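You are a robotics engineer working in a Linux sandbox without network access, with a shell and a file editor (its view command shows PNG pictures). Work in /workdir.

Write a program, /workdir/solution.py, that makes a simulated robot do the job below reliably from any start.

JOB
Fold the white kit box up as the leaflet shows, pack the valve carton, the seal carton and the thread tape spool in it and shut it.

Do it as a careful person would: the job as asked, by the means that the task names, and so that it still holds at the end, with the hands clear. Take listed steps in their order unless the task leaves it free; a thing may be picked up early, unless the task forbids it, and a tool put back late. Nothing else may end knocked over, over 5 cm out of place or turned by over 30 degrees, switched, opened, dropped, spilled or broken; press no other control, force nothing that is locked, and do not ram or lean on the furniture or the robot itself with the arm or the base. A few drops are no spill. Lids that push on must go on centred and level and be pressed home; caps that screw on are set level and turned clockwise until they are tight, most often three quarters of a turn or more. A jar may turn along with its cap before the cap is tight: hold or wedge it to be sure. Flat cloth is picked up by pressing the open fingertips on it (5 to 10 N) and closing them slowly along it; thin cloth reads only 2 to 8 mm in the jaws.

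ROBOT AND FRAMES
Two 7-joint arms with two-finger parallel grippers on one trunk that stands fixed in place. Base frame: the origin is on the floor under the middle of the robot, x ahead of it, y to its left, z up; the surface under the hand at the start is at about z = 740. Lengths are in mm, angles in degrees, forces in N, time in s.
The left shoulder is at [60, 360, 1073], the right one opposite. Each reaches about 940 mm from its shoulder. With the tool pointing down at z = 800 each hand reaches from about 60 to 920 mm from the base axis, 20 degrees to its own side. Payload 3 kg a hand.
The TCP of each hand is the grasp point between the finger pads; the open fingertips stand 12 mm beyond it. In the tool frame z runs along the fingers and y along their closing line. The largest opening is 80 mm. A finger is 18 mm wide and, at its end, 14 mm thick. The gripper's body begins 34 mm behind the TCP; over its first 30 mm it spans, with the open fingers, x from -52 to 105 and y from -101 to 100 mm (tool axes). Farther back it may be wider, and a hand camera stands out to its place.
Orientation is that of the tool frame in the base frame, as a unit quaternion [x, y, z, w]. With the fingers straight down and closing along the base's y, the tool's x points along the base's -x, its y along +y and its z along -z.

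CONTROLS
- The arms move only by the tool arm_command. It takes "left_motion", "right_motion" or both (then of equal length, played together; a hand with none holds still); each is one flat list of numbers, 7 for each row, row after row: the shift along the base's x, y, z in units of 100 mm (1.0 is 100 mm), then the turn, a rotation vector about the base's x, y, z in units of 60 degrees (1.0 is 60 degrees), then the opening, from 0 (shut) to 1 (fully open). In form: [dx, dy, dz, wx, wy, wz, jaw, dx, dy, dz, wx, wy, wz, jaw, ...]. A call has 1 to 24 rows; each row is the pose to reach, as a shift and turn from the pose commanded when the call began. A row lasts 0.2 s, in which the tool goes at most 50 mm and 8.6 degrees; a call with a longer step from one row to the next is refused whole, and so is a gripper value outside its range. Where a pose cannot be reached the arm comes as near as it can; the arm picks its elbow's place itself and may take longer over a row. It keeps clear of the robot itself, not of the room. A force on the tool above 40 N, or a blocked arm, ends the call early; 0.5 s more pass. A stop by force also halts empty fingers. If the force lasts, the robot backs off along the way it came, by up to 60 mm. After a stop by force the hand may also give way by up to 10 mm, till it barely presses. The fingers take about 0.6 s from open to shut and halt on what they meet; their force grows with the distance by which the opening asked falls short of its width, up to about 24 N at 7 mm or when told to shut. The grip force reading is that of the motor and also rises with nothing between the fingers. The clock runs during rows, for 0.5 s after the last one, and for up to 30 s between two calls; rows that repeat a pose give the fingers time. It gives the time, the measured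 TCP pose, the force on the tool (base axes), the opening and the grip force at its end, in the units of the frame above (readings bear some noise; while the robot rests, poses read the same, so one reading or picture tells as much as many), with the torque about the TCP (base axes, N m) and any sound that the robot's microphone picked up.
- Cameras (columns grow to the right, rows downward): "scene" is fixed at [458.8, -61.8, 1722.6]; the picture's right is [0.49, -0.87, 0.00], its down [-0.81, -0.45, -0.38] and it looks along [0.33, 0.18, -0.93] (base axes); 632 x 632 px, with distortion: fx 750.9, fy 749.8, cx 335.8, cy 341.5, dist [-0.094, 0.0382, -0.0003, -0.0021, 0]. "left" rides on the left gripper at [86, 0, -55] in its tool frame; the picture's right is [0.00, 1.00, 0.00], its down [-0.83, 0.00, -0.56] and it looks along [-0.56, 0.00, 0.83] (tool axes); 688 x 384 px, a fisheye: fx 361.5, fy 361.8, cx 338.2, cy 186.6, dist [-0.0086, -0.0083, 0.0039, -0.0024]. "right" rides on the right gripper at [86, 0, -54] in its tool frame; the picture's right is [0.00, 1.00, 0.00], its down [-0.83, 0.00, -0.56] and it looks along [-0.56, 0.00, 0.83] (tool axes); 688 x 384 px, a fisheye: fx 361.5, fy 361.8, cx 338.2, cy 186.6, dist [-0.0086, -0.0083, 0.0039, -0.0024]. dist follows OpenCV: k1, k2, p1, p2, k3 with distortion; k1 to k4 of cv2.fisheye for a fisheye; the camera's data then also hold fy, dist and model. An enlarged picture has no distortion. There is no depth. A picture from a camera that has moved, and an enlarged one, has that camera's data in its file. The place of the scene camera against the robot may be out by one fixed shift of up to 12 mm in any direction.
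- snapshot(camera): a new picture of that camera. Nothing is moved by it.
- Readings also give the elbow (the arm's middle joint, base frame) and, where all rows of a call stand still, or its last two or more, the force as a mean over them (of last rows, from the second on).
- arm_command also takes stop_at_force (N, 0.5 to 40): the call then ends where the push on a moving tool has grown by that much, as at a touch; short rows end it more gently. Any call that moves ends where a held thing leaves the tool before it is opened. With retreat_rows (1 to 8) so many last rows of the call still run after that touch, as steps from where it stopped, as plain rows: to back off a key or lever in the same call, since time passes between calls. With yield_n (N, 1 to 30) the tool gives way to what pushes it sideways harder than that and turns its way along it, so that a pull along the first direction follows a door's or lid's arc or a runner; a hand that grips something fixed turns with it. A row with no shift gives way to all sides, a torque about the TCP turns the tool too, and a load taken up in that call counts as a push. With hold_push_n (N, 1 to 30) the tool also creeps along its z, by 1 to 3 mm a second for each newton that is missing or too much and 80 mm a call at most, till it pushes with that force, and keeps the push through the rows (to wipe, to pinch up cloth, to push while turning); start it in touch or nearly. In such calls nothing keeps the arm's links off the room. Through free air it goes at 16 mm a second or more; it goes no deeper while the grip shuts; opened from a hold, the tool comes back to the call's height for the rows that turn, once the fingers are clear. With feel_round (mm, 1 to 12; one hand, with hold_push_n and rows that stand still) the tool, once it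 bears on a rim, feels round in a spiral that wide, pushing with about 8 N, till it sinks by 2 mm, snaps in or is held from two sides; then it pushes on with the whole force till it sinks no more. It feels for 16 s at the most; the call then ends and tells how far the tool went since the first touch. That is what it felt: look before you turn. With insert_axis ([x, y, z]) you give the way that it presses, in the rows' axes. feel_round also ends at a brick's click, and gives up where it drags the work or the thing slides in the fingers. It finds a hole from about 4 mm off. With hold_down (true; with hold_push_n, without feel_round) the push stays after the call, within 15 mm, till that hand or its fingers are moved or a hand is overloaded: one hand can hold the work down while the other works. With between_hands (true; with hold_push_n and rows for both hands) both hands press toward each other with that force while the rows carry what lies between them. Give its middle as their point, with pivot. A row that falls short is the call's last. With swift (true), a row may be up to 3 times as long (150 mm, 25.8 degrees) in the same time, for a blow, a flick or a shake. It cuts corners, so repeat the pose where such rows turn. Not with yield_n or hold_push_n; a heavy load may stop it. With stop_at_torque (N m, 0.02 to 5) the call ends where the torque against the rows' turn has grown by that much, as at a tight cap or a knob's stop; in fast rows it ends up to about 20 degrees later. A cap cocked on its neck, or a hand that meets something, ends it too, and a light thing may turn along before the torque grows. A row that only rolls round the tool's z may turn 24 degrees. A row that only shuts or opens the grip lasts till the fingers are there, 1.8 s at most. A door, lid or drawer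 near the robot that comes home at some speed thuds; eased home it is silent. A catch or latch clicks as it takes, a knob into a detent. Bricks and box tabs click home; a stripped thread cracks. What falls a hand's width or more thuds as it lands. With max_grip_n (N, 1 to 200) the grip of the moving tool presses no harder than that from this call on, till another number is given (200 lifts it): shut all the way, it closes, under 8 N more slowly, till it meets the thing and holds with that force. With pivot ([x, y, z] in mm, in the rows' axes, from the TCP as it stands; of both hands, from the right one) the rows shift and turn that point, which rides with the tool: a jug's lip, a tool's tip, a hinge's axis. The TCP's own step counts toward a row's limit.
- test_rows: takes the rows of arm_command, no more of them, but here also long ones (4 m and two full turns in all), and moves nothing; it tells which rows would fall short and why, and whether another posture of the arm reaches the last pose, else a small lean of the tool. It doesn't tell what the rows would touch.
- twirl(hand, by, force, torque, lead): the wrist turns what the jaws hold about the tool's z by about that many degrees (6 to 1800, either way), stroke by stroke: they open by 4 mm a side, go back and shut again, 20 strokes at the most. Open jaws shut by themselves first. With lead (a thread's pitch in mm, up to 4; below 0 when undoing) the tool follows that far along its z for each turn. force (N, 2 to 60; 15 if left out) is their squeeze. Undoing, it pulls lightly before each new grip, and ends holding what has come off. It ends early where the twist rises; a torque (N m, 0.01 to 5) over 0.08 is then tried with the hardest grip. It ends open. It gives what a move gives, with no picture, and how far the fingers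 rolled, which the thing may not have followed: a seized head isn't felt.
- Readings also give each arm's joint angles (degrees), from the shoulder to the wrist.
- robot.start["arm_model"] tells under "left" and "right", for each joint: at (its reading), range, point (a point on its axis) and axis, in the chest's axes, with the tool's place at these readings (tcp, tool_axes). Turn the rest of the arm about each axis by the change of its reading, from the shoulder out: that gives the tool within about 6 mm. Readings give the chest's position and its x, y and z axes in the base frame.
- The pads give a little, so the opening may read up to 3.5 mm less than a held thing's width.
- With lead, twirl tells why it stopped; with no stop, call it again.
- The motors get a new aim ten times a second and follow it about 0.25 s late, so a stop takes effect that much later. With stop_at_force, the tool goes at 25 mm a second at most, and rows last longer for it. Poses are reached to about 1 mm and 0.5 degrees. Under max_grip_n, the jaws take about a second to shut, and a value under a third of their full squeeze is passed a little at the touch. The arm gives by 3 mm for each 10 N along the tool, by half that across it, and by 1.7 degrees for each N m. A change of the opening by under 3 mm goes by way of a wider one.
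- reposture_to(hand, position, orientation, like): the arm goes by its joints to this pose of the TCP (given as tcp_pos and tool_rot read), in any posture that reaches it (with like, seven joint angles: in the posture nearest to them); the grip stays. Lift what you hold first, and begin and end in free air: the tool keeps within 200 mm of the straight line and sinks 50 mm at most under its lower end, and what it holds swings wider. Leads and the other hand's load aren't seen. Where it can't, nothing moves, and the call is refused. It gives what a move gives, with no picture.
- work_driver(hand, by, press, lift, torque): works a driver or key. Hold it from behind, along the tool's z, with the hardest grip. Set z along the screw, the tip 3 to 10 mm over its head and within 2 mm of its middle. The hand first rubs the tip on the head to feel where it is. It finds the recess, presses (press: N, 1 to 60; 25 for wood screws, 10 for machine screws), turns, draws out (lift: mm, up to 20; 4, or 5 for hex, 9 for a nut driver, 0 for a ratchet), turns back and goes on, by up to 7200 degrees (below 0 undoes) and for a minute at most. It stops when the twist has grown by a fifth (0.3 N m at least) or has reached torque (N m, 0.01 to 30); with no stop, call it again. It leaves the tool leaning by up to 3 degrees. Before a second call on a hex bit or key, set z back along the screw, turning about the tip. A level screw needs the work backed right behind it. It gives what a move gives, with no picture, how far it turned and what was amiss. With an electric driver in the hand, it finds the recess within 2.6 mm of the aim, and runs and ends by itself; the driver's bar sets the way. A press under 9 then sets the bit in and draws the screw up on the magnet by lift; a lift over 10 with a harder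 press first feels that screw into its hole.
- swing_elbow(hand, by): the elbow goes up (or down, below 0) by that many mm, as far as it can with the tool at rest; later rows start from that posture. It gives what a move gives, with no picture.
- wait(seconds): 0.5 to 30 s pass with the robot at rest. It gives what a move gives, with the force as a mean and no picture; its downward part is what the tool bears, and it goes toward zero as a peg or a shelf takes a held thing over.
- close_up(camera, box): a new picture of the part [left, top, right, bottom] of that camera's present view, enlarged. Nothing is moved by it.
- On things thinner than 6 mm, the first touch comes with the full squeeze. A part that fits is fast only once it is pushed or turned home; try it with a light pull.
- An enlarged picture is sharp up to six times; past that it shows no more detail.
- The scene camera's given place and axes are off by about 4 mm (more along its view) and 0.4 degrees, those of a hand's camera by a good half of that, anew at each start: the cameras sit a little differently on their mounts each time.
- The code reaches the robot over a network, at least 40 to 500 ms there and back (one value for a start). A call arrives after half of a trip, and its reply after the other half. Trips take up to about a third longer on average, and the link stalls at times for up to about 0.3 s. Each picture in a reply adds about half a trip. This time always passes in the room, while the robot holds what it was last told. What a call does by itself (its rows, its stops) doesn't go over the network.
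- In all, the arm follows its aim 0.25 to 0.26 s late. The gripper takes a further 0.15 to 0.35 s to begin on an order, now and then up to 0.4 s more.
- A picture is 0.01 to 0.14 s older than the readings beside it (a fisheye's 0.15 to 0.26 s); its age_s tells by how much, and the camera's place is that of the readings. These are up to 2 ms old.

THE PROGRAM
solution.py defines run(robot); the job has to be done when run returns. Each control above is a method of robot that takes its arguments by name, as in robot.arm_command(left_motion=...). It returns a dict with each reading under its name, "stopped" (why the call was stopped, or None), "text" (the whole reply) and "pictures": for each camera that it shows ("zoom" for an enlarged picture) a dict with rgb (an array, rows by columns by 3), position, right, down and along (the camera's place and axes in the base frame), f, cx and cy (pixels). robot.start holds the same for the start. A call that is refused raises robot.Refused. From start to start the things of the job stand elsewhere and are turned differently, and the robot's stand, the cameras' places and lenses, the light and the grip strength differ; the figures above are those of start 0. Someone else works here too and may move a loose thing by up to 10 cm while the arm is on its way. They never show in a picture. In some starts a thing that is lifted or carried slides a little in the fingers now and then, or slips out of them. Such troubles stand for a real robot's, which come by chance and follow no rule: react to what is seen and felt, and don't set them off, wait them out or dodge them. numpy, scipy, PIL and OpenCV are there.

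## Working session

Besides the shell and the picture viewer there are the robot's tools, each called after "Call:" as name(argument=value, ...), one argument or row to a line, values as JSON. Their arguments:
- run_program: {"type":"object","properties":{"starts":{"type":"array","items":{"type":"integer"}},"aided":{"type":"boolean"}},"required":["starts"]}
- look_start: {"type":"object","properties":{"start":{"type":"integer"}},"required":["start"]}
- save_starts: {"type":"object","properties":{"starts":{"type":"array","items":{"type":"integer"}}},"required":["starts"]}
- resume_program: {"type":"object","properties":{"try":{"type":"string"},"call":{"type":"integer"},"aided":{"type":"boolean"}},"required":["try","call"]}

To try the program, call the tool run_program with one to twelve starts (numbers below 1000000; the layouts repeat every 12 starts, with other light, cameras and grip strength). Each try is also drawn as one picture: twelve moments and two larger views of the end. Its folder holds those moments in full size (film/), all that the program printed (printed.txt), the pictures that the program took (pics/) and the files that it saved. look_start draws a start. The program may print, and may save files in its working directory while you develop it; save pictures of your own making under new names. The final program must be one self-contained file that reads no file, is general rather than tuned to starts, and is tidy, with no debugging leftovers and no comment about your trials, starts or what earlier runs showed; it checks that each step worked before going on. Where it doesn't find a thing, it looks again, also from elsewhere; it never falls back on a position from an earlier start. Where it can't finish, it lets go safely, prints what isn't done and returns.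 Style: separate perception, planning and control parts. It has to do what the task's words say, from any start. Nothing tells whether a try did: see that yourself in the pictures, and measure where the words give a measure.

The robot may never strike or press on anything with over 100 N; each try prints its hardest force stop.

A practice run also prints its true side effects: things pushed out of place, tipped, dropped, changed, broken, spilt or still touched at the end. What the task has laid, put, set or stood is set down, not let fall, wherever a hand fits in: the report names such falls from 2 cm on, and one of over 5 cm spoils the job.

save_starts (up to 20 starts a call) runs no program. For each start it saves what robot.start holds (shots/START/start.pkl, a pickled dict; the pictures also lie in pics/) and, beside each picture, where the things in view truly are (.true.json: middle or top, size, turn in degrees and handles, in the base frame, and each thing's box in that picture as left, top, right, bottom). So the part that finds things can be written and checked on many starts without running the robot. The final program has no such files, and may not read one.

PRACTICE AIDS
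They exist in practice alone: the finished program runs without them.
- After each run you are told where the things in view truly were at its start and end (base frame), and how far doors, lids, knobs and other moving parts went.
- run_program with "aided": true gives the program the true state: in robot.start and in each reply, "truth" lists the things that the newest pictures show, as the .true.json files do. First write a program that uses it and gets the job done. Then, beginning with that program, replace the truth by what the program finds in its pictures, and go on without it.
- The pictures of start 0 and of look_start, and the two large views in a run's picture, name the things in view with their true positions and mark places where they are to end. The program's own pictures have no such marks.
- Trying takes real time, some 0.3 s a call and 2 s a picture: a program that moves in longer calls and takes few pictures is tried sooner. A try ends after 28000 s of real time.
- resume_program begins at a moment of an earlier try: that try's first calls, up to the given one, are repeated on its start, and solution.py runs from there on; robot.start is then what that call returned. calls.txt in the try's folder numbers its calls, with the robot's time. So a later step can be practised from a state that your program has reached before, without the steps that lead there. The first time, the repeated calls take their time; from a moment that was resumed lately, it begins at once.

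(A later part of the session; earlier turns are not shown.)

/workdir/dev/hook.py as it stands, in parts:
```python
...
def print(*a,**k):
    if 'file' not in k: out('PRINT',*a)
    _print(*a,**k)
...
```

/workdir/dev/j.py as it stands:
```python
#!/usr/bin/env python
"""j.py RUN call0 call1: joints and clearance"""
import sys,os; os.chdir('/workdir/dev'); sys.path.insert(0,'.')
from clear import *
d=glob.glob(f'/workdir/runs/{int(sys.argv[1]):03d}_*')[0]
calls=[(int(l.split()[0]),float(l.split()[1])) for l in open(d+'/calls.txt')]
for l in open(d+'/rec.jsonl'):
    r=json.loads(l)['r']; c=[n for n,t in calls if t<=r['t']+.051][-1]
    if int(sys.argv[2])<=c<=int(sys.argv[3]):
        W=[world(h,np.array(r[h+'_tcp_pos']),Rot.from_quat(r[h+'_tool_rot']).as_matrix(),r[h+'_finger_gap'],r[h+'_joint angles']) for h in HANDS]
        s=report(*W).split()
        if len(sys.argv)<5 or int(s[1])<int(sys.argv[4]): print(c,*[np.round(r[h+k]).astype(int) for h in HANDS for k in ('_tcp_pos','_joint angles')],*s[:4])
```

Call:
run_program(
  starts=[1,2,5,9],
  aided=true,
)

```text
start 1: the program ran to its end; ended at 118 s after 66 calls; force stops 0; side effects: none; picture: runs/050_start1/film.png
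truly, at the start (base frame, mm): white kit box middle [663.0, 141.0, 741.0], turned 15.0 degrees; valve carton middle [850.0, -106.0, 750.0], turned -79.0 degrees; white kit box inside top [662.0, 142.0, 743.0], turned 15.0 degrees; seal carton middle [762.0, -113.0, 750.0], turned -107.0 degrees; thread tape spool middle [681.0, -159.0, 749.0], turned -98.0 degrees; white kit box back wall middle [632.0, 255.0, 741.0], turned to 0.0 degrees (shut 90.0, open 0.0); white kit box lid middle [603.0, 364.0, 741.0], turned to -0.0 degrees (shut 90.0, open 0.0); white kit box right back ear middle [742.0, 283.0, 741.0], turned to 0.0 degrees (shut 90.0, open 0.0); white kit box left back ear middle [523.0, 225.0, 741.0], turned to 0.0 degrees (shut 90.0, open 0.0); white kit box right lid wing middle [702.0, 394.0, 741.0], turned to 0.0 degrees (shut 90.0, open 0.0); white kit box left lid wing middle [503.0, 341.0, 741.0], turned to 0.0 degrees (shut 90.0, open 0.0); white kit box right side middle [772.0, 170.0, 741.0], turned to -0.0 degrees (shut 90.0, open 0.0); white kit box left side middle [553.0, 112.0, 741.0], turned to -0.0 degrees (shut 90.0, open 0.0); white kit box lid flap middle [576.0, 469.0, 741.0], turned to 0.0 degrees (shut 90.0, open 0.0); white kit box front wall middle [693.0, 26.0, 741.0], turned to -0.0 degrees (shut 90.0, open 0.0); white kit box right front ear middle [802.0, 56.0, 741.0], turned to -0.0 degrees (shut 90.0, open 0.0)
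truly, at the end (base frame, mm): white kit box middle [573.0, 161.0, 741.0], turned 1.0 degrees; valve carton middle [850.0, -106.0, 750.0], turned -79.0 degrees; white kit box inside top [573.0, 162.0, 743.0], turned 1.0 degrees; seal carton middle [762.0, -113.0, 750.0], turned -107.0 degrees; thread tape spool middle [681.0, -159.0, 749.0], turned -98.0 degrees; white kit box left side middle [463.0, 160.0, 753.0], turned to 26.5 degrees (shut 90.0, open 0.0); white kit box left front ear middle [464.0, 42.0, 753.0], turned to 0.0 degrees (shut 90.0, open 0.0); white kit box left back ear middle [462.0, 277.0, 753.0], turned to 0.0 degrees (shut 90.0, open 0.0); white kit box front wall middle [574.0, 42.0, 742.0], turned to 0.0 degrees (shut 90.0, open 0.0); white kit box back wall middle [572.0, 279.0, 741.0], turned to 0.0 degrees (shut 90.0, open 0.0); white kit box lid middle [571.0, 392.0, 741.0], turned to -0.0 degrees (shut 90.0, open 0.0); white kit box left lid wing middle [469.0, 394.0, 742.0], turned to 0.0 degrees (shut 90.0, open 0.0); white kit box wall top middle [575.0, 12.0, 742.0], turned to 0.2 degrees (shut 90.0, open 0.0); white kit box inner wall middle [575.0, -17.0, 742.0], turned to 0.0 degrees (shut 90.0, open 0.0); white kit box right side middle [684.0, 162.0, 753.0], turned to 26.1 degrees (shut 90.0, open 0.0); white kit box lid flap middle [570.0, 500.0, 742.0], turned to 0.0 degrees (shut 90.0, open 0.0)
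truly, parts that move: white kit box back wall turns from 90 (shut) to 0 (open) degrees: 0 at the start, 0 to 0 on the way, 0 at the end; white kit box lid turns from 90 (shut) to 0 (open) degrees: -0 at the start, -0 to -0 on the way, -0 at the end; white kit box right back ear turns from 90 (shut) to 0 (open) degrees: 0 at the start, 0 to 0 on the way, 0 at the end; white kit box left back ear turns from 90 (shut) to 0 (open) degrees: 0 at the start, 0 to 0 on the way, 0 at the end; white kit box right lid wing turns from 90 (shut) to 0 (open) degrees: 0 at the start, 0 to 0.1 on the way, 0.1 at the end; white kit box left lid wing turns from 90 (shut) to 0 (open) degrees: 0 at the start, 0 to 0 on the way, 0 at the end; white kit box right side turns from 90 (shut) to 0 (open) degrees: -0 at the start, -0 to 58.3 on the way, 26.1 at the end; white kit box left side turns from 90 (shut) to 0 (open) degrees: -0 at the start, -1.9 to 57.9 on the way, 26.5 at the end
Stopped: a pose is out of reach. Not done: start the near side; stand the sides up; fold the far front ear in; fold the near front ear in; raise the front wall; roll the front wall over and lock it; fold the far back ear in; fold the near back ear in; raise the back wall; fold the far wing in; fold the near wing in; fold the flap in; pack the valve carton; pack the seal carton; pack the thread tape spool; bring the lid over with its wings inside; tuck the flap in and press the lid home; push the box back from the table's edge.

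start 2: the program ran to its end; ended at 115 s after 70 calls; force stops 0; side effects: none; picture: runs/050_start2/film.png
truly, at the start (base frame, mm): white kit box middle [721.0, 161.0, 741.0], turned -7.0 degrees; valve carton middle [879.0, -146.0, 750.0], turned -59.0 degrees; white kit box inside top [721.0, 162.0, 743.0], turned -7.0 degrees; seal carton middle [764.0, -115.0, 750.0], turned -74.0 degrees; thread tape spool middle [657.0, -157.0, 749.0], turned -48.0 degrees; white kit box left side middle [608.0, 174.0, 741.0], turned to -0.0 degrees (shut 90.0, open 0.0); white kit box left back ear middle [622.0, 290.0, 741.0], turned to 0.0 degrees (shut 90.0, open 0.0); white kit box left front ear middle [595.0, 57.0, 741.0], turned to -0.0 degrees (shut 90.0, open 0.0); white kit box back wall middle [735.0, 278.0, 741.0], turned to -0.0 degrees (shut 90.0, open 0.0); white kit box front wall middle [707.0, 43.0, 741.0], turned to -0.0 degrees (shut 90.0, open 0.0); white kit box wall top middle [703.0, 13.0, 741.0], turned to 0.0 degrees (shut 90.0, open 0.0); white kit box inner wall middle [700.0, -16.0, 741.0], turned to 0.0 degrees (shut 90.0, open 0.0); white kit box left lid wing middle [646.0, 406.0, 741.0], turned to 0.0 degrees (shut 90.0, open 0.0); white kit box right side middle [833.0, 147.0, 741.0], turned to -0.0 degrees (shut 90.0, open 0.0); white kit box lid middle [748.0, 390.0, 741.0], turned to -0.0 degrees (shut 90.0, open 0.0); white kit box right back ear middle [847.0, 264.0, 741.0], turned to 0.0 degrees (shut 90.0, open 0.0)
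truly, at the end (base frame, mm): white kit box middle [578.0, 162.0, 742.0], turned 0.0 degrees; valve carton middle [879.0, -146.0, 750.0], turned -59.0 degrees; white kit box inside top [578.0, 164.0, 743.0], turned 0.0 degrees; seal carton middle [764.0, -115.0, 750.0], turned -74.0 degrees; thread tape spool middle [657.0, -157.0, 749.0], turned -48.0 degrees; white kit box left side middle [468.0, 163.0, 753.0], turned to 26.1 degrees (shut 90.0, open 0.0); white kit box left back ear middle [469.0, 281.0, 753.0], turned to 0.0 degrees (shut 90.0, open 0.0); white kit box left front ear middle [467.0, 46.0, 753.0], turned to 0.0 degrees (shut 90.0, open 0.0); white kit box back wall middle [579.0, 281.0, 742.0], turned to -0.0 degrees (shut 90.0, open 0.0); white kit box front wall middle [577.0, 44.0, 742.0], turned to 0.0 degrees (shut 90.0, open 0.0); white kit box wall top middle [577.0, 14.0, 742.0], turned to 0.2 degrees (shut 90.0, open 0.0); white kit box left lid wing middle [477.0, 398.0, 742.0], turned to 0.2 degrees (shut 90.0, open 0.0); white kit box lid middle [580.0, 394.0, 741.0], turned to 0.0 degrees (shut 90.0, open 0.0); white kit box inner wall middle [577.0, -15.0, 742.0], turned to 0.0 degrees (shut 90.0, open 0.0); white kit box right side middle [689.0, 162.0, 753.0], turned to 25.5 degrees (shut 90.0, open 0.0); white kit box lid flap middle [580.0, 502.0, 742.0], turned to 0.4 degrees (shut 90.0, open 0.0)
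truly, parts that move: white kit box left side turns from 90 (shut) to 0 (open) degrees: -0 at the start, -2 to 57.5 on the way, 26.1 at the end; white kit box left back ear turns from 90 (shut) to 0 (open) degrees: 0 at the start, 0 to 0 on the way, 0 at the end; white kit box left front ear turns from 90 (shut) to 0 (open) degrees: -0 at the start, -0 to -0 on the way, 0 at the end; white kit box back wall turns from 90 (shut) to 0 (open) degrees: -0 at the start, -0 to -0 on the way, -0 at the end; white kit box front wall turns from 90 (shut) to 0 (open) degrees: -0 at the start, -0 to 0.1 on the way, 0 at the end; white kit box wall top turns from 90 (shut) to 0 (open) degrees: 0 at the start, 0 to 0.2 on the way, 0.2 at the end; white kit box inner wall turns from 90 (shut) to 0 (open) degrees: 0 at the start, 0 to 0 on the way, 0 at the end; white kit box left lid wing turns from 90 (shut) to 0 (open) degrees: 0 at the start, 0 to 0.2 on the way, 0.2 at the end
Stopped: a pose is out of reach. Not done: start the near side; stand the sides up; fold the far front ear in; fold the near front ear in; raise the front wall; roll the front wall over and lock it; fold the far back ear in; fold the near back ear in; raise the back wall; fold the far wing in; fold the near wing in; fold the flap in; pack the valve carton; pack the seal carton; pack the thread tape spool; bring the lid over with its wings inside; tuck the flap in and press the lid home; push the box back from the table's edge.

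start 5: the program ran to its end; ended at 448 s after 201 calls; force stops 3, the hardest at 46 N; side effects: none; picture: runs/050_start5/film.png
truly, at the start (base frame, mm): white kit box middle [664.0, 154.0, 741.0], turned -6.0 degrees; valve carton middle [822.0, -124.0, 750.0], turned -102.0 degrees; white kit box inside top [665.0, 156.0, 743.0], turned -6.0 degrees; seal carton middle [737.0, -137.0, 750.0], turned -102.0 degrees; thread tape spool middle [643.0, -190.0, 749.0], turned -74.0 degrees; white kit box back wall middle [676.0, 272.0, 741.0], turned to -0.0 degrees (shut 90.0, open 0.0); white kit box left back ear middle [564.0, 283.0, 741.0], turned to 0.0 degrees (shut 90.0, open 0.0); white kit box left side middle [552.0, 166.0, 741.0], turned to -0.0 degrees (shut 90.0, open 0.0); white kit box right back ear middle [789.0, 260.0, 741.0], turned to 0.0 degrees (shut 90.0, open 0.0); white kit box right side middle [777.0, 143.0, 741.0], turned to -0.0 degrees (shut 90.0, open 0.0); white kit box lid middle [688.0, 384.0, 741.0], turned to -0.0 degrees (shut 90.0, open 0.0); white kit box front wall middle [652.0, 37.0, 741.0], turned to -0.0 degrees (shut 90.0, open 0.0); white kit box left lid wing middle [586.0, 398.0, 741.0], turned to 0.0 degrees (shut 90.0, open 0.0); white kit box left front ear middle [540.0, 49.0, 741.0], turned to -0.0 degrees (shut 90.0, open 0.0); white kit box right lid wing middle [791.0, 377.0, 741.0], turned to 0.0 degrees (shut 90.0, open 0.0); white kit box wall top middle [649.0, 7.0, 741.0], turned to 0.0 degrees (shut 90.0, open 0.0)
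truly, at the end (base frame, mm): white kit box middle [548.0, 102.0, 741.0], turned -4.0 degrees; valve carton middle [822.0, -124.0, 750.0], turned -102.0 degrees; white kit box inside top [548.0, 103.0, 743.0], turned -4.0 degrees; seal carton middle [737.0, -137.0, 750.0], turned -102.0 degrees; thread tape spool middle [643.0, -190.0, 749.0], turned -74.0 degrees; white kit box inner wall middle [540.0, -2.0, 808.0], turned to 29.1 degrees (shut 90.0, open 0.0); white kit box wall top middle [539.0, -22.0, 786.0], turned to 55.6 degrees (shut 90.0, open 0.0); white kit box left back ear middle [460.0, 224.0, 768.0], turned to -20.1 degrees (shut 90.0, open 0.0); white kit box left front ear middle [484.0, 17.0, 768.0], turned to 87.3 degrees (shut 90.0, open 0.0); white kit box front wall middle [540.0, -6.0, 762.0], turned to 51.4 degrees (shut 90.0, open 0.0); white kit box right front ear middle [599.0, 8.0, 769.0], turned to 86.5 degrees (shut 90.0, open 0.0); white kit box left lid wing middle [463.0, 344.0, 742.0], turned to 0.1 degrees (shut 90.0, open 0.0); white kit box lid middle [565.0, 332.0, 741.0], turned to -0.0 degrees (shut 90.0, open 0.0); white kit box back wall middle [557.0, 220.0, 741.0], turned to 0.0 degrees (shut 90.0, open 0.0); white kit box right back ear middle [651.0, 211.0, 768.0], turned to -15.3 degrees (shut 90.0, open 0.0); white kit box left side middle [462.0, 108.0, 768.0], turned to 90.0 degrees (shut 90.0, open 0.0)
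truly, parts that move: white kit box back wall turns from 90 (shut) to 0 (open) degrees: -0 at the start, -0.1 to 1.6 on the way, 0 at the end; white kit box left back ear turns from 90 (shut) to 0 (open) degrees: 0 at the start, -42.3 to 0 on the way, -20.1 at the end; white kit box left side turns from 90 (shut) to 0 (open) degrees: -0 at the start, -1.6 to 151.8 on the way, 90 at the end; white kit box right back ear turns from 90 (shut) to 0 (open) degrees: 0 at the start, -33.8 to 0 on the way, -15.3 at the end; white kit box right side turns from 90 (shut) to 0 (open) degrees: -0 at the start, -0 to 149.7 on the way, 89 at the end; white kit box lid turns from 90 (shut) to 0 (open) degrees: -0 at the start, -0 to 1.9 on the way, -0 at the end; white kit box front wall turns from 90 (shut) to 0 (open) degrees: -0 at the start, -0.1 to 90.3 on the way, 51.4 at the end; white kit box left lid wing turns from 90 (shut) to 0 (open) degrees: 0 at the start, 0 to 0.1 on the way, 0.1 at the end
Setback in the step 'roll the front wall over and lock it': stopped in row 13 (left hand): the force on the tool passed its limit at 40 N (the readings are from after the stop); the commanded pose is now the measured one
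Setback in the step 'roll the front wall over and lock it': stopped in row 6 (right hand): the force on the tool passed its limit at 46 N (the readings are from after the stop); the commanded pose is now the measured one
Setback in the step 'roll the front wall over and lock it': stopped in row 6 (right hand): the force on the tool passed its limit at 46 N (the readings are from after the stop); the commanded pose is now the measured one
Stopped: the step 'roll the front wall over and lock it' did not work. Not done: roll the front wall over and lock it; fold the far back ear in; fold the near back ear in; raise the back wall; fold the far wing in; fold the near wing in; fold the flap in; pack the valve carton; pack the seal carton; pack the thread tape spool; bring the lid over with its wings inside; tuck the flap in and press the lid home; push the box back from the table's edge.

start 9: the program ran to its end; ended at 130 s after 69 calls; force stops 0; side effects: none; picture: runs/050_start9/film.png
truly, at the start (base frame, mm): white kit box middle [689.0, 156.0, 741.0], turned -22.0 degrees; valve carton middle [889.0, -163.0, 750.0], turned -94.0 degrees; white kit box inside top [690.0, 157.0, 743.0], turned -22.0 degrees; seal carton middle [772.0, -101.0, 750.0], turned -93.0 degrees; thread tape spool middle [599.0, -141.0, 749.0], turned -82.0 degrees; white kit box left back ear middle [628.0, 307.0, 741.0], turned to 0.0 degrees (shut 90.0, open 0.0); white kit box left side middle [584.0, 198.0, 741.0], turned to -0.0 degrees (shut 90.0, open 0.0); white kit box back wall middle [733.0, 266.0, 741.0], turned to -0.0 degrees (shut 90.0, open 0.0); white kit box left lid wing middle [681.0, 412.0, 741.0], turned to 0.0 degrees (shut 90.0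, open 0.0); white kit box lid middle [775.0, 371.0, 741.0], turned to -0.0 degrees (shut 90.0, open 0.0); white kit box inner wall middle [623.0, -9.0, 741.0], turned to 0.0 degrees (shut 90.0, open 0.0); white kit box wall top middle [634.0, 18.0, 741.0], turned to 0.0 degrees (shut 90.0, open 0.0); white kit box left front ear middle [541.0, 89.0, 741.0], turned to -0.0 degrees (shut 90.0, open 0.0); white kit box right back ear middle [838.0, 223.0, 741.0], turned to 0.0 degrees (shut 90.0, open 0.0); white kit box right lid wing middle [872.0, 336.0, 741.0], turned to 0.0 degrees (shut 90.0, open 0.0); white kit box right front ear middle [751.0, 5.0, 741.0], turned to -0.0 degrees (shut 90.0, open 0.0)
truly, at the end (base frame, mm): white kit box middle [572.0, 161.0, 742.0], turned -1.0 degrees; valve carton middle [889.0, -163.0, 750.0], turned -94.0 degrees; white kit box inside top [572.0, 162.0, 743.0], turned -1.0 degrees; seal carton middle [772.0, -101.0, 750.0], turned -93.0 degrees; thread tape spool middle [599.0, -141.0, 749.0], turned -82.0 degrees; white kit box left side middle [461.0, 163.0, 754.0], turned to 26.8 degrees (shut 90.0, open 0.0); white kit box left front ear middle [459.0, 45.0, 753.0], turned to 0.0 degrees (shut 90.0, open 0.0); white kit box left back ear middle [463.0, 280.0, 753.0], turned to 0.0 degrees (shut 90.0, open 0.0); white kit box front wall middle [570.0, 42.0, 742.0], turned to 0.0 degrees (shut 90.0, open 0.0); white kit box back wall middle [573.0, 279.0, 742.0], turned to -0.0 degrees (shut 90.0, open 0.0); white kit box wall top middle [569.0, 13.0, 742.0], turned to 0.3 degrees (shut 90.0, open 0.0); white kit box lid middle [575.0, 392.0, 741.0], turned to 0.0 degrees (shut 90.0, open 0.0); white kit box left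 lid wing middle [473.0, 397.0, 742.0], turned to 0.1 degrees (shut 90.0, open 0.0); white kit box inner wall middle [569.0, -17.0, 742.0], turned to 0.0 degrees (shut 90.0, open 0.0); white kit box right side middle [683.0, 159.0, 751.0], turned to 21.5 degrees (shut 90.0, open 0.0); white kit box lid flap middle [577.0, 500.0, 742.0], turned to 0.1 degrees (shut 90.0, open 0.0)
truly, parts that move: white kit box left back ear turns from 90 (shut) to 0 (open) degrees: 0 at the start, 0 to 0 on the way, 0 at the end; white kit box left side turns from 90 (shut) to 0 (open) degrees: -0 at the start, -1.3 to 58.1 on the way, 26.8 at the end; white kit box back wall turns from 90 (shut) to 0 (open) degrees: -0 at the start, -0 to -0 on the way, -0 at the end; white kit box left lid wing turns from 90 (shut) to 0 (open) degrees: 0 at the start, 0 to 0.1 on the way, 0.1 at the end; white kit box lid turns from 90 (shut) to 0 (open) degrees: -0 at the start, -0 to -0 on the way, 0 at the end; white kit box inner wall turns from 90 (shut) to 0 (open) degrees: 0 at the start, 0 to 0 on the way, 0 at the end; white kit box wall top turns from 90 (shut) to 0 (open) degrees: 0 at the start, 0 to 0.3 on the way, 0.3 at the end; white kit box left front ear turns from 90 (shut) to 0 (open) degrees: -0 at the start, -0 to -0 on the way, 0 at the end
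Stopped: a pose is out of reach. Not done: start the near side; stand the sides up; fold the far front ear in; fold the near front ear in; raise the front wall; roll the front wall over and lock it; fold the far back ear in; fold the near back ear in; raise the back wall; fold the far wing in; fold the near wing in; fold the flap in; pack the valve carton; pack the seal carton; pack the thread tape spool; bring the lid over with its wings inside; tuck the flap in and press the lid home; push the box back from the table's edge.
```

```bash
cd /workdir; ./L 50-53 -x | cut -c1-250
```

```text
15:06
# 050_start1
2   look:1 #66 |l e7.4,1.1,-0.1 |r g47.9 |  SHORT right row 4 (row 4: the arm would meet the other arm; short by 15.0 mm and 0.0 degrees)
2 PRINT Stopped: a pose is out of reach. Not done: start the near side; stand the sides up; fold the far front ear in; fold the near front ear in; raise the front wall; roll the front wall over and lock it; fold the far back ear in; fold the near bac
2 look 569.0,158.8 -0.0 RS=27 LS=-1
# 050_start2
2   look:1 #69 |l e6.8,0.8,0.3 g77.7 |r g47.9 |  SHORT right row 3 (row 3: the arm would meet the other arm; short by 11.0 mm and 0.0 degrees)
2   run:8 #70 |l e6.7,0.9,0.4 g77.7 |r |  SHORT right row 1 (row 1: the arm would meet the other arm; short by 5.0 mm and 0.0 degrees)
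2 PRINT Stopped: a pose is out of reach. Not done: start the near side; stand the sides up; fold the far front ear in; fold the near front ear in; raise the front wall; roll the front wall over and lock it; fold the far back ear in; fold the near bac
2 look 570.1,159.7 -0.7 RS=26 LS=-1
# 050_start5
6   raise_front:8 #138 |l F1.0,-0.1,7.7 e0.8,0.2,4.6 |r F0.4,-2.7,-0.4 | white 574,158,741 y0 t0 LS=88 LFE=87 RFE=87 FW=61  SHORT right row 21 (row 21: the arm would meet the other arm; short by 9.0 mm and 0.0 degrees)
7   lock_front:9 #155 |l F0.3,1.7,2.2 |r F-0.9,-2.9,2.1 g21.9 | white 572,164,743 y0 t1 LS=90 WT=96 IW=63  STOP row 13 (left hand): the force on the tool passed its limit at 40 N (the reading
7 PRINT Setback in the step 'roll the front wall over and lock it': stopped in row 13 (left hand): the force on the tool passed its limit at 40 N (the readings are from after the stop); the commanded pose is now the measured one
7   look:1 #158 |l |r | white 550,92,742 y-1 t0 LFE=87 RFE=86 FW=48 WT=55 IW=28 LID=0  HEARD thud
7   lock_front:9 #172 |l F0.4,1.2,2.1 |r F-0.1,-0.6,2.2 g45.9 | white 550,94,741 y-3 t0 LFE=88 RFE=88 FW=64 WT=78 IW=35  STOP row 6 (right hand): the force on the tool passed its limit at 46 N (the reading
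7 PRINT Setback in the step 'roll the front wall over and lock it': stopped in row 6 (right hand): the force on the tool passed its limit at 46 N (the readings are from after the stop); the commanded pose is now the measured one
7   lock_front:9 #193 |l F0.3,2.0,1.8 e2.7,-2.0,4.7 |r F-2.3,-1.4,8.7 g45.9 | white 549,98,741 y-4 t0 LFE=88 RFE=88 FW=67 WT=79 IW=34  STOP row 6 (right hand): the force on the tool passed its limit at 46 N (the reading
7 PRINT Setback in the step 'roll the front wall over and lock it': stopped in row 6 (right hand): the force on the tool passed its limit at 46 N (the readings are from after the stop); the commanded pose is now the measured one
7 PRINT Stopped: the step 'roll the front wall over and lock it' did not work. Not done: roll the front wall over and lock it; fold the far back ear in; fold the near back ear in; raise the back wall; fold the far wing in; fold the near wing in; fold
7 look 548.0,101.7 -4.3 FW=51 WT=56 IW=29 RS=89 RFE=86 RBE=-15 LS=90 LFE=87 LBE=-20
# 050_start9
2   look:1 #68 |l e13.2,1.9,-0.3 |r g47.8 |  SHORT right row 3 (row 3: the arm would meet the other arm; short by 12.0 mm and 0.0 degrees)
2   run:8 #69 |l e13.1,2.0,-0.3 |r |  SHORT right row 1 (row 1: the arm would meet the other arm; short by 4.0 mm and 0.0 degrees)
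2 PRINT Stopped: a pose is out of reach. Not done: start the near side; stand the sides up; fold the far front ear in; fold the near front ear in; raise the front wall; roll the front wall over and lock it; fold the far back ear in; fold the near bac
2 look 564.4,159.0 -1.5 RS=22 LS=-1
```

```bash
cd /workdir; sed -i 's|^for d in (\[d for d in ds if int(d.split(./.)\[-1\]\[:3\]) in ids\] or ds\[-1:\]):|ids=ids or [int(ds[-1].split("/")[-1][:3])]; st=[x[1:] for x in A if x[0]=="@"]\nfor d in [d for d in ds if int(d.split("/")[-1][:3]) in ids and (not st or d.split("start")[-1] in st)]:|' L; sed -i "s|d=glob.glob('/workdir/runs/%03d_\*'%int(kw\['run'\]))\[0\]|d=glob.glob('/workdir/runs/%03d_start%s'%(int(kw['run'].split('@')[0]),(kw['run'].split('@')+['*'])[1]))[0]|" B; sed -i "s|d=glob.glob(f'/workdir/runs/{int(sys.argv\[1\]):03d}_\*')\[0\]|d=glob.glob('/workdir/runs/%03d_start%s'%(int(sys.argv[1].split('@')[0]),(sys.argv[1].split('@')+['*'])[1]))[0]|" dev/j.py; ./L 50 @5 s=6-7 | cut -c1-170 | head -42; ./L 49 s=7| cut -c1-170
```

```text
15:06
# 050_start5
== 6 raise the front wall #125
  hold:2 #131 |l F1.2,1.9,4.6 |r |
  hold:2 #132 |l F0.4,0.4,5.7 |r |
  hold:2 #133 |l F-1.1,1.0,8.3 e-0.1,-0.3,4.4 |r |
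  raise_front:5 #134 |l F-2.8,-0.1,9.5 e-0.0,-0.2,4.4 |r |
  raise_front:5 #135 |l F-2.9,0.2,10.7 e-0.0,-0.3,4.4 |r |
  raise_front:5 #136 |l F-2.7,0.6,9.2 e0.1,-0.3,4.4 |r |
  raise_front:6 #137 |l F-1.1,-0.1,7.8 e0.2,-0.3,4.4 |r | FW=12 WT=6 IW=5
  raise_front:8 #138 |l F1.0,-0.1,7.7 e0.8,0.2,4.6 |r F0.4,-2.7,-0.4 | white 574,158,741 y0 t0 LS=88 LFE=87 RFE=87 FW=61  SHORT right row 21 (row 21: the arm would meet t
  raise_front:13 #139 |l F0.2,1.1,7.5 e0.8,0.2,4.6 |r | FW=28 WT=1 IW=1
look 573.4,158.4 0.2 FW=28 WT=1 IW=1 RS=88 RFE=86 RBE=-15 LS=88 LFE=86 LBE=-20
== 7 roll the front wall over and lock it #142
  hold:2 #148 |l F-1.9,0.6,3.8 |r |
  hold:2 #149 |l F-1.9,-0.1,6.9 |r |
  lock_front:6 #150 |l F-2.2,1.1,8.2 |r |
  lock_front:6 #151 |l F-2.5,0.2,8.0 |r |
  lock_front:6 #152 |l F-3.1,0.9,8.7 |r |
  lock_front:7 #153 |l F-2.5,0.1,8.2 |r | white 575,158,744 y1 t2 LFE=89 RFE=89 FW=87 WT=6 IW=4 BW=2
  lock_front:8 #154 |l F-0.9,0.6,7.3 |r F1.4,-0.3,1.9 | white 572,159,741 y-1 t0 FW=90 WT=86 IW=9 BW=0
  lock_front:9 #155 |l F0.3,1.7,2.2 |r F-0.9,-2.9,2.1 g21.9 | white 572,164,743 y0 t1 LS=90 WT=96 IW=63  STOP row 13 (left hand): the force on the tool passed its limit a
PRINT Setback in the step 'roll the front wall over and lock it': stopped in row 13 (left hand): the force on the tool passed its limit at 40 N (the readings are from aft
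  complete:8 #156 |l |r | white 572,163,741 y0 t0 IW=57
  complete:8 #157 |l |r | white 572,159,782 y0 t9 FW=89 IW=54 BW=2 LID=2
  look:1 #158 |l |r | white 550,92,742 y-1 t0 LFE=87 RFE=86 FW=48 WT=55 IW=28 LID=0  HEARD thud
look 550.3,91.9 -1.4 FW=48 WT=55 IW=28 RS=89 RFE=86 RBE=-15 LS=90 LFE=87 LBE=-20
  hold:1 #162 |l |r | BW=-0
  hold:2 #165 |l F-2.1,2.4,5.1 |r |
  hold:2 #166 |l F-2.9,2.4,7.0 |r |
  lock_front:6 #167 |l F-2.5,2.3,7.5 |r |
  lock_front:6 #168 |l F-2.0,1.9,6.6 |r e1.4,-3.8,-2.9 |
  lock_front:6 #169 |l F-2.7,1.6,7.9 |r |
  lock_front:7 #170 |l F-2.1,0.8,6.1 |r |
  lock_front:8 #171 |l F-0.1,3.5,7.3 |r F1.8,-4.5,9.2 e1.8,-1.0,4.0 | white 549,92,741 y-3 t0 LFE=95 RFE=99 FW=62 WT=83 IW=30
  lock_front:9 #172 |l F0.4,1.2,2.1 |r F-0.1,-0.6,2.2 g45.9 | white 550,94,741 y-3 t0 LFE=88 RFE=88 FW=64 WT=78 IW=35  STOP row 6 (right hand): the force on the tool pass
PRINT Setback in the step 'roll the front wall over and lock it': stopped in row 6 (right hand): the force on the tool passed its limit at 46 N (the readings are from aft
  complete:8 #173 |l |r F0.1,-1.5,4.9 g49.3 | FW=62
  complete:8 #174 |l |r | FW=59 WT=72
  complete:8 #175 |l |r | white 549,97,741 y-3 t0 FW=51 WT=56 IW=29
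  look:1 #176 |l e0.8,-2.7,3.0 |r e-0.8,0.7,-4.7 |
look 549.3,96.6 -3.0 FW=51 WT=56 IW=29 RS=89 RFE=86 RBE=-15 LS=90 LFE=87 LBE=-20
15:06
# 049_start0
== 7 roll the front wall over and lock it #126
  hold:2 #132 |l F-2.1,0.5,5.6 |r |
  lock_front:6 #133 |l F-2.2,0.7,4.9 |r |
  lock_front:6 #134 |l F-1.5,0.3,4.1 |r |
  lock_front:6 #135 |l F-0.9,-0.9,5.3 |r |
  lock_front:7 #136 |l F-0.6,0.4,5.6 |r | LFE=89 FW=88 WT=6 IW=4 RFE=89
  lock_front:8 #137 |l F0.8,2.0,4.7 |r F0.2,-1.4,2.7 | white 577,160,741 y0 t0 LFE=94 FW=91 WT=86 IW=10 RFE=95
  lock_front:9 #138 |l F0.0,1.6,5.3 |r F-0.3,2.3,4.6 | LFE=91 WT=98 IW=59 RFE=91 LS=90 RS=90
  lock_front:11 #139 |l F0.1,1.4,6.3 |r F0.5,2.4,4.5 g25.6 | WT=96 IW=62
  lock_front:12 #140 |l F0.4,0.8,5.3 |r F1.5,-2.4,6.2 g9.0 | WT=74 IW=106 LS=88
  lock_front:15 #141 |l F-0.5,0.3,5.3 |r | WT=76 IW=103
  lock_front:16 #142 |l F-1.5,0.6,5.3 |r |
look 577.1,159.3 0.0 FW=90 WT=77 IW=102 RS=90 RFE=90 RBE=-12 LS=89 LFE=90 LBE=-14
```

```bash
cd /workdir; grep -h HEARD runs/049*/log.txt | cut -c1-150; dev/j.py 50@5 152 156;  dev/j.py 50@5 171 172; python - <<'E'
import json,numpy as np
np.set_printoptions(precision=1,suppress=True)
calls={float(l.split()[1]):int(l.split()[0]) for l in open('runs/050_start5/calls.txt')}
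for l in open('runs/050_start5/rec.jsonl'):
    r=json.loads(l)['r']; c=calls.get(round(r['t'],1),0)
    if c in (153,154,155,156,171,172,173,192,193): print(c,r['t'],r['left_tcp_pos'],r['left_ft_force'],r['right_tcp_pos'],r['right_ft_force'],[k for k in r if 'left_' not in k and 'right_' not in k and k not in('t','truth','stopped')][2:])
E
```

```text
  fold_by_pinc:4 t321.8 |l |r F-0.3,1.0,4.3 |  HEARD click, click
152 [575 329 759] [ 19  32 -14 126   7  31   0] [572 -97 780] [ -1  38  27 133  11 -11   3] body-body 235 body-fing 271
153 [576 330 759] [ 19  32 -14 126   7  31   1] [571  24 840] [ 26  32  13 124  17  -1  15] body-body 120 body-fing 146
154 [576 331 759] [ 19  32 -14 126   7  31   1] [562  90 806] [ 67  43 -24 108   9  20  42] body-body 31 body-fing 83
155 [577 331 760] [ 18  32 -13 126   8  31   0] [567  82 775] [ 53  47 -13  96  15  39  32] body-body 38 fing-body 89
156 [581 328 814] [ 20  25 -16 127   5  37   2] [567  82 776] [ 53  47 -13  96  16  39  32] body-body 38 fing-body 84
171 [558 261 759] [ 24  31 -11 128   6  31   8] [539  21 808] [ 83  42 -40 120  37  17  21] body-body 29 body-fing 82
172 [559 260 760] [ 24  31 -11 128   6  30   7] [544  20 807] [ 76  42 -37 112  33  35  21] body-body 28 wrist-body 78
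153 335.9 [575.7, 329.6, 759.4] [-2.5, 0.1, 8.2] [571.4, 24.4, 839.7] [1.0, -1.6, 0.2] ['chest axes']
154 341.7 [575.9, 330.6, 759.3] [-0.9, 0.6, 7.3] [562.3, 89.5, 806.2] [1.4, -0.3, 1.9] ['chest axes']
155 344.9 [576.7, 330.8, 759.7] [0.3, 1.7, 2.2] [567.2, 82.3, 775.2] [-0.9, -2.9, 2.1] ['chest axes', 'stops so far', 'stopped in row 13 (left hand)']
156 348.0 [580.8, 327.8, 814.3] [-0.7, 0.2, 1.1] [567.4, 82.2, 775.7] [0.1, -0.4, 1.0] ['chest axes', 'stops so far']
171 381.9 [557.7, 260.9, 759.4] [-0.1, 3.5, 7.3] [538.6, 20.7, 808.2] [1.8, -4.5, 9.2] ['chest axes', 'stops so far']
172 383.9 [559.3, 260.5, 759.6] [0.4, 1.2, 2.1] [543.5, 19.7, 807.2] [-0.1, -0.6, 2.2] ['chest axes', 'stops so far', 'stopped in row 6 (right hand)']
173 387.0 [562.0, 258.4, 812.9] [-0.4, 0.3, 0.7] [542.9, 20.5, 806.8] [0.1, -1.5, 4.9] ['chest axes', 'stops so far']
192 428.6 [562.8, 264.9, 759.2] [-0.8, 1.0, 6.9] [535.5, 26.3, 808.5] [4.6, -2.9, 8.2] ['chest axes', 'stops so far']
193 430.6 [564.1, 264.9, 759.2] [0.3, 2.0, 1.8] [540.1, 25.7, 807.5] [-2.3, -1.4, 8.7] ['chest axes', 'stops so far', 'stopped in row 6 (right hand)']
```

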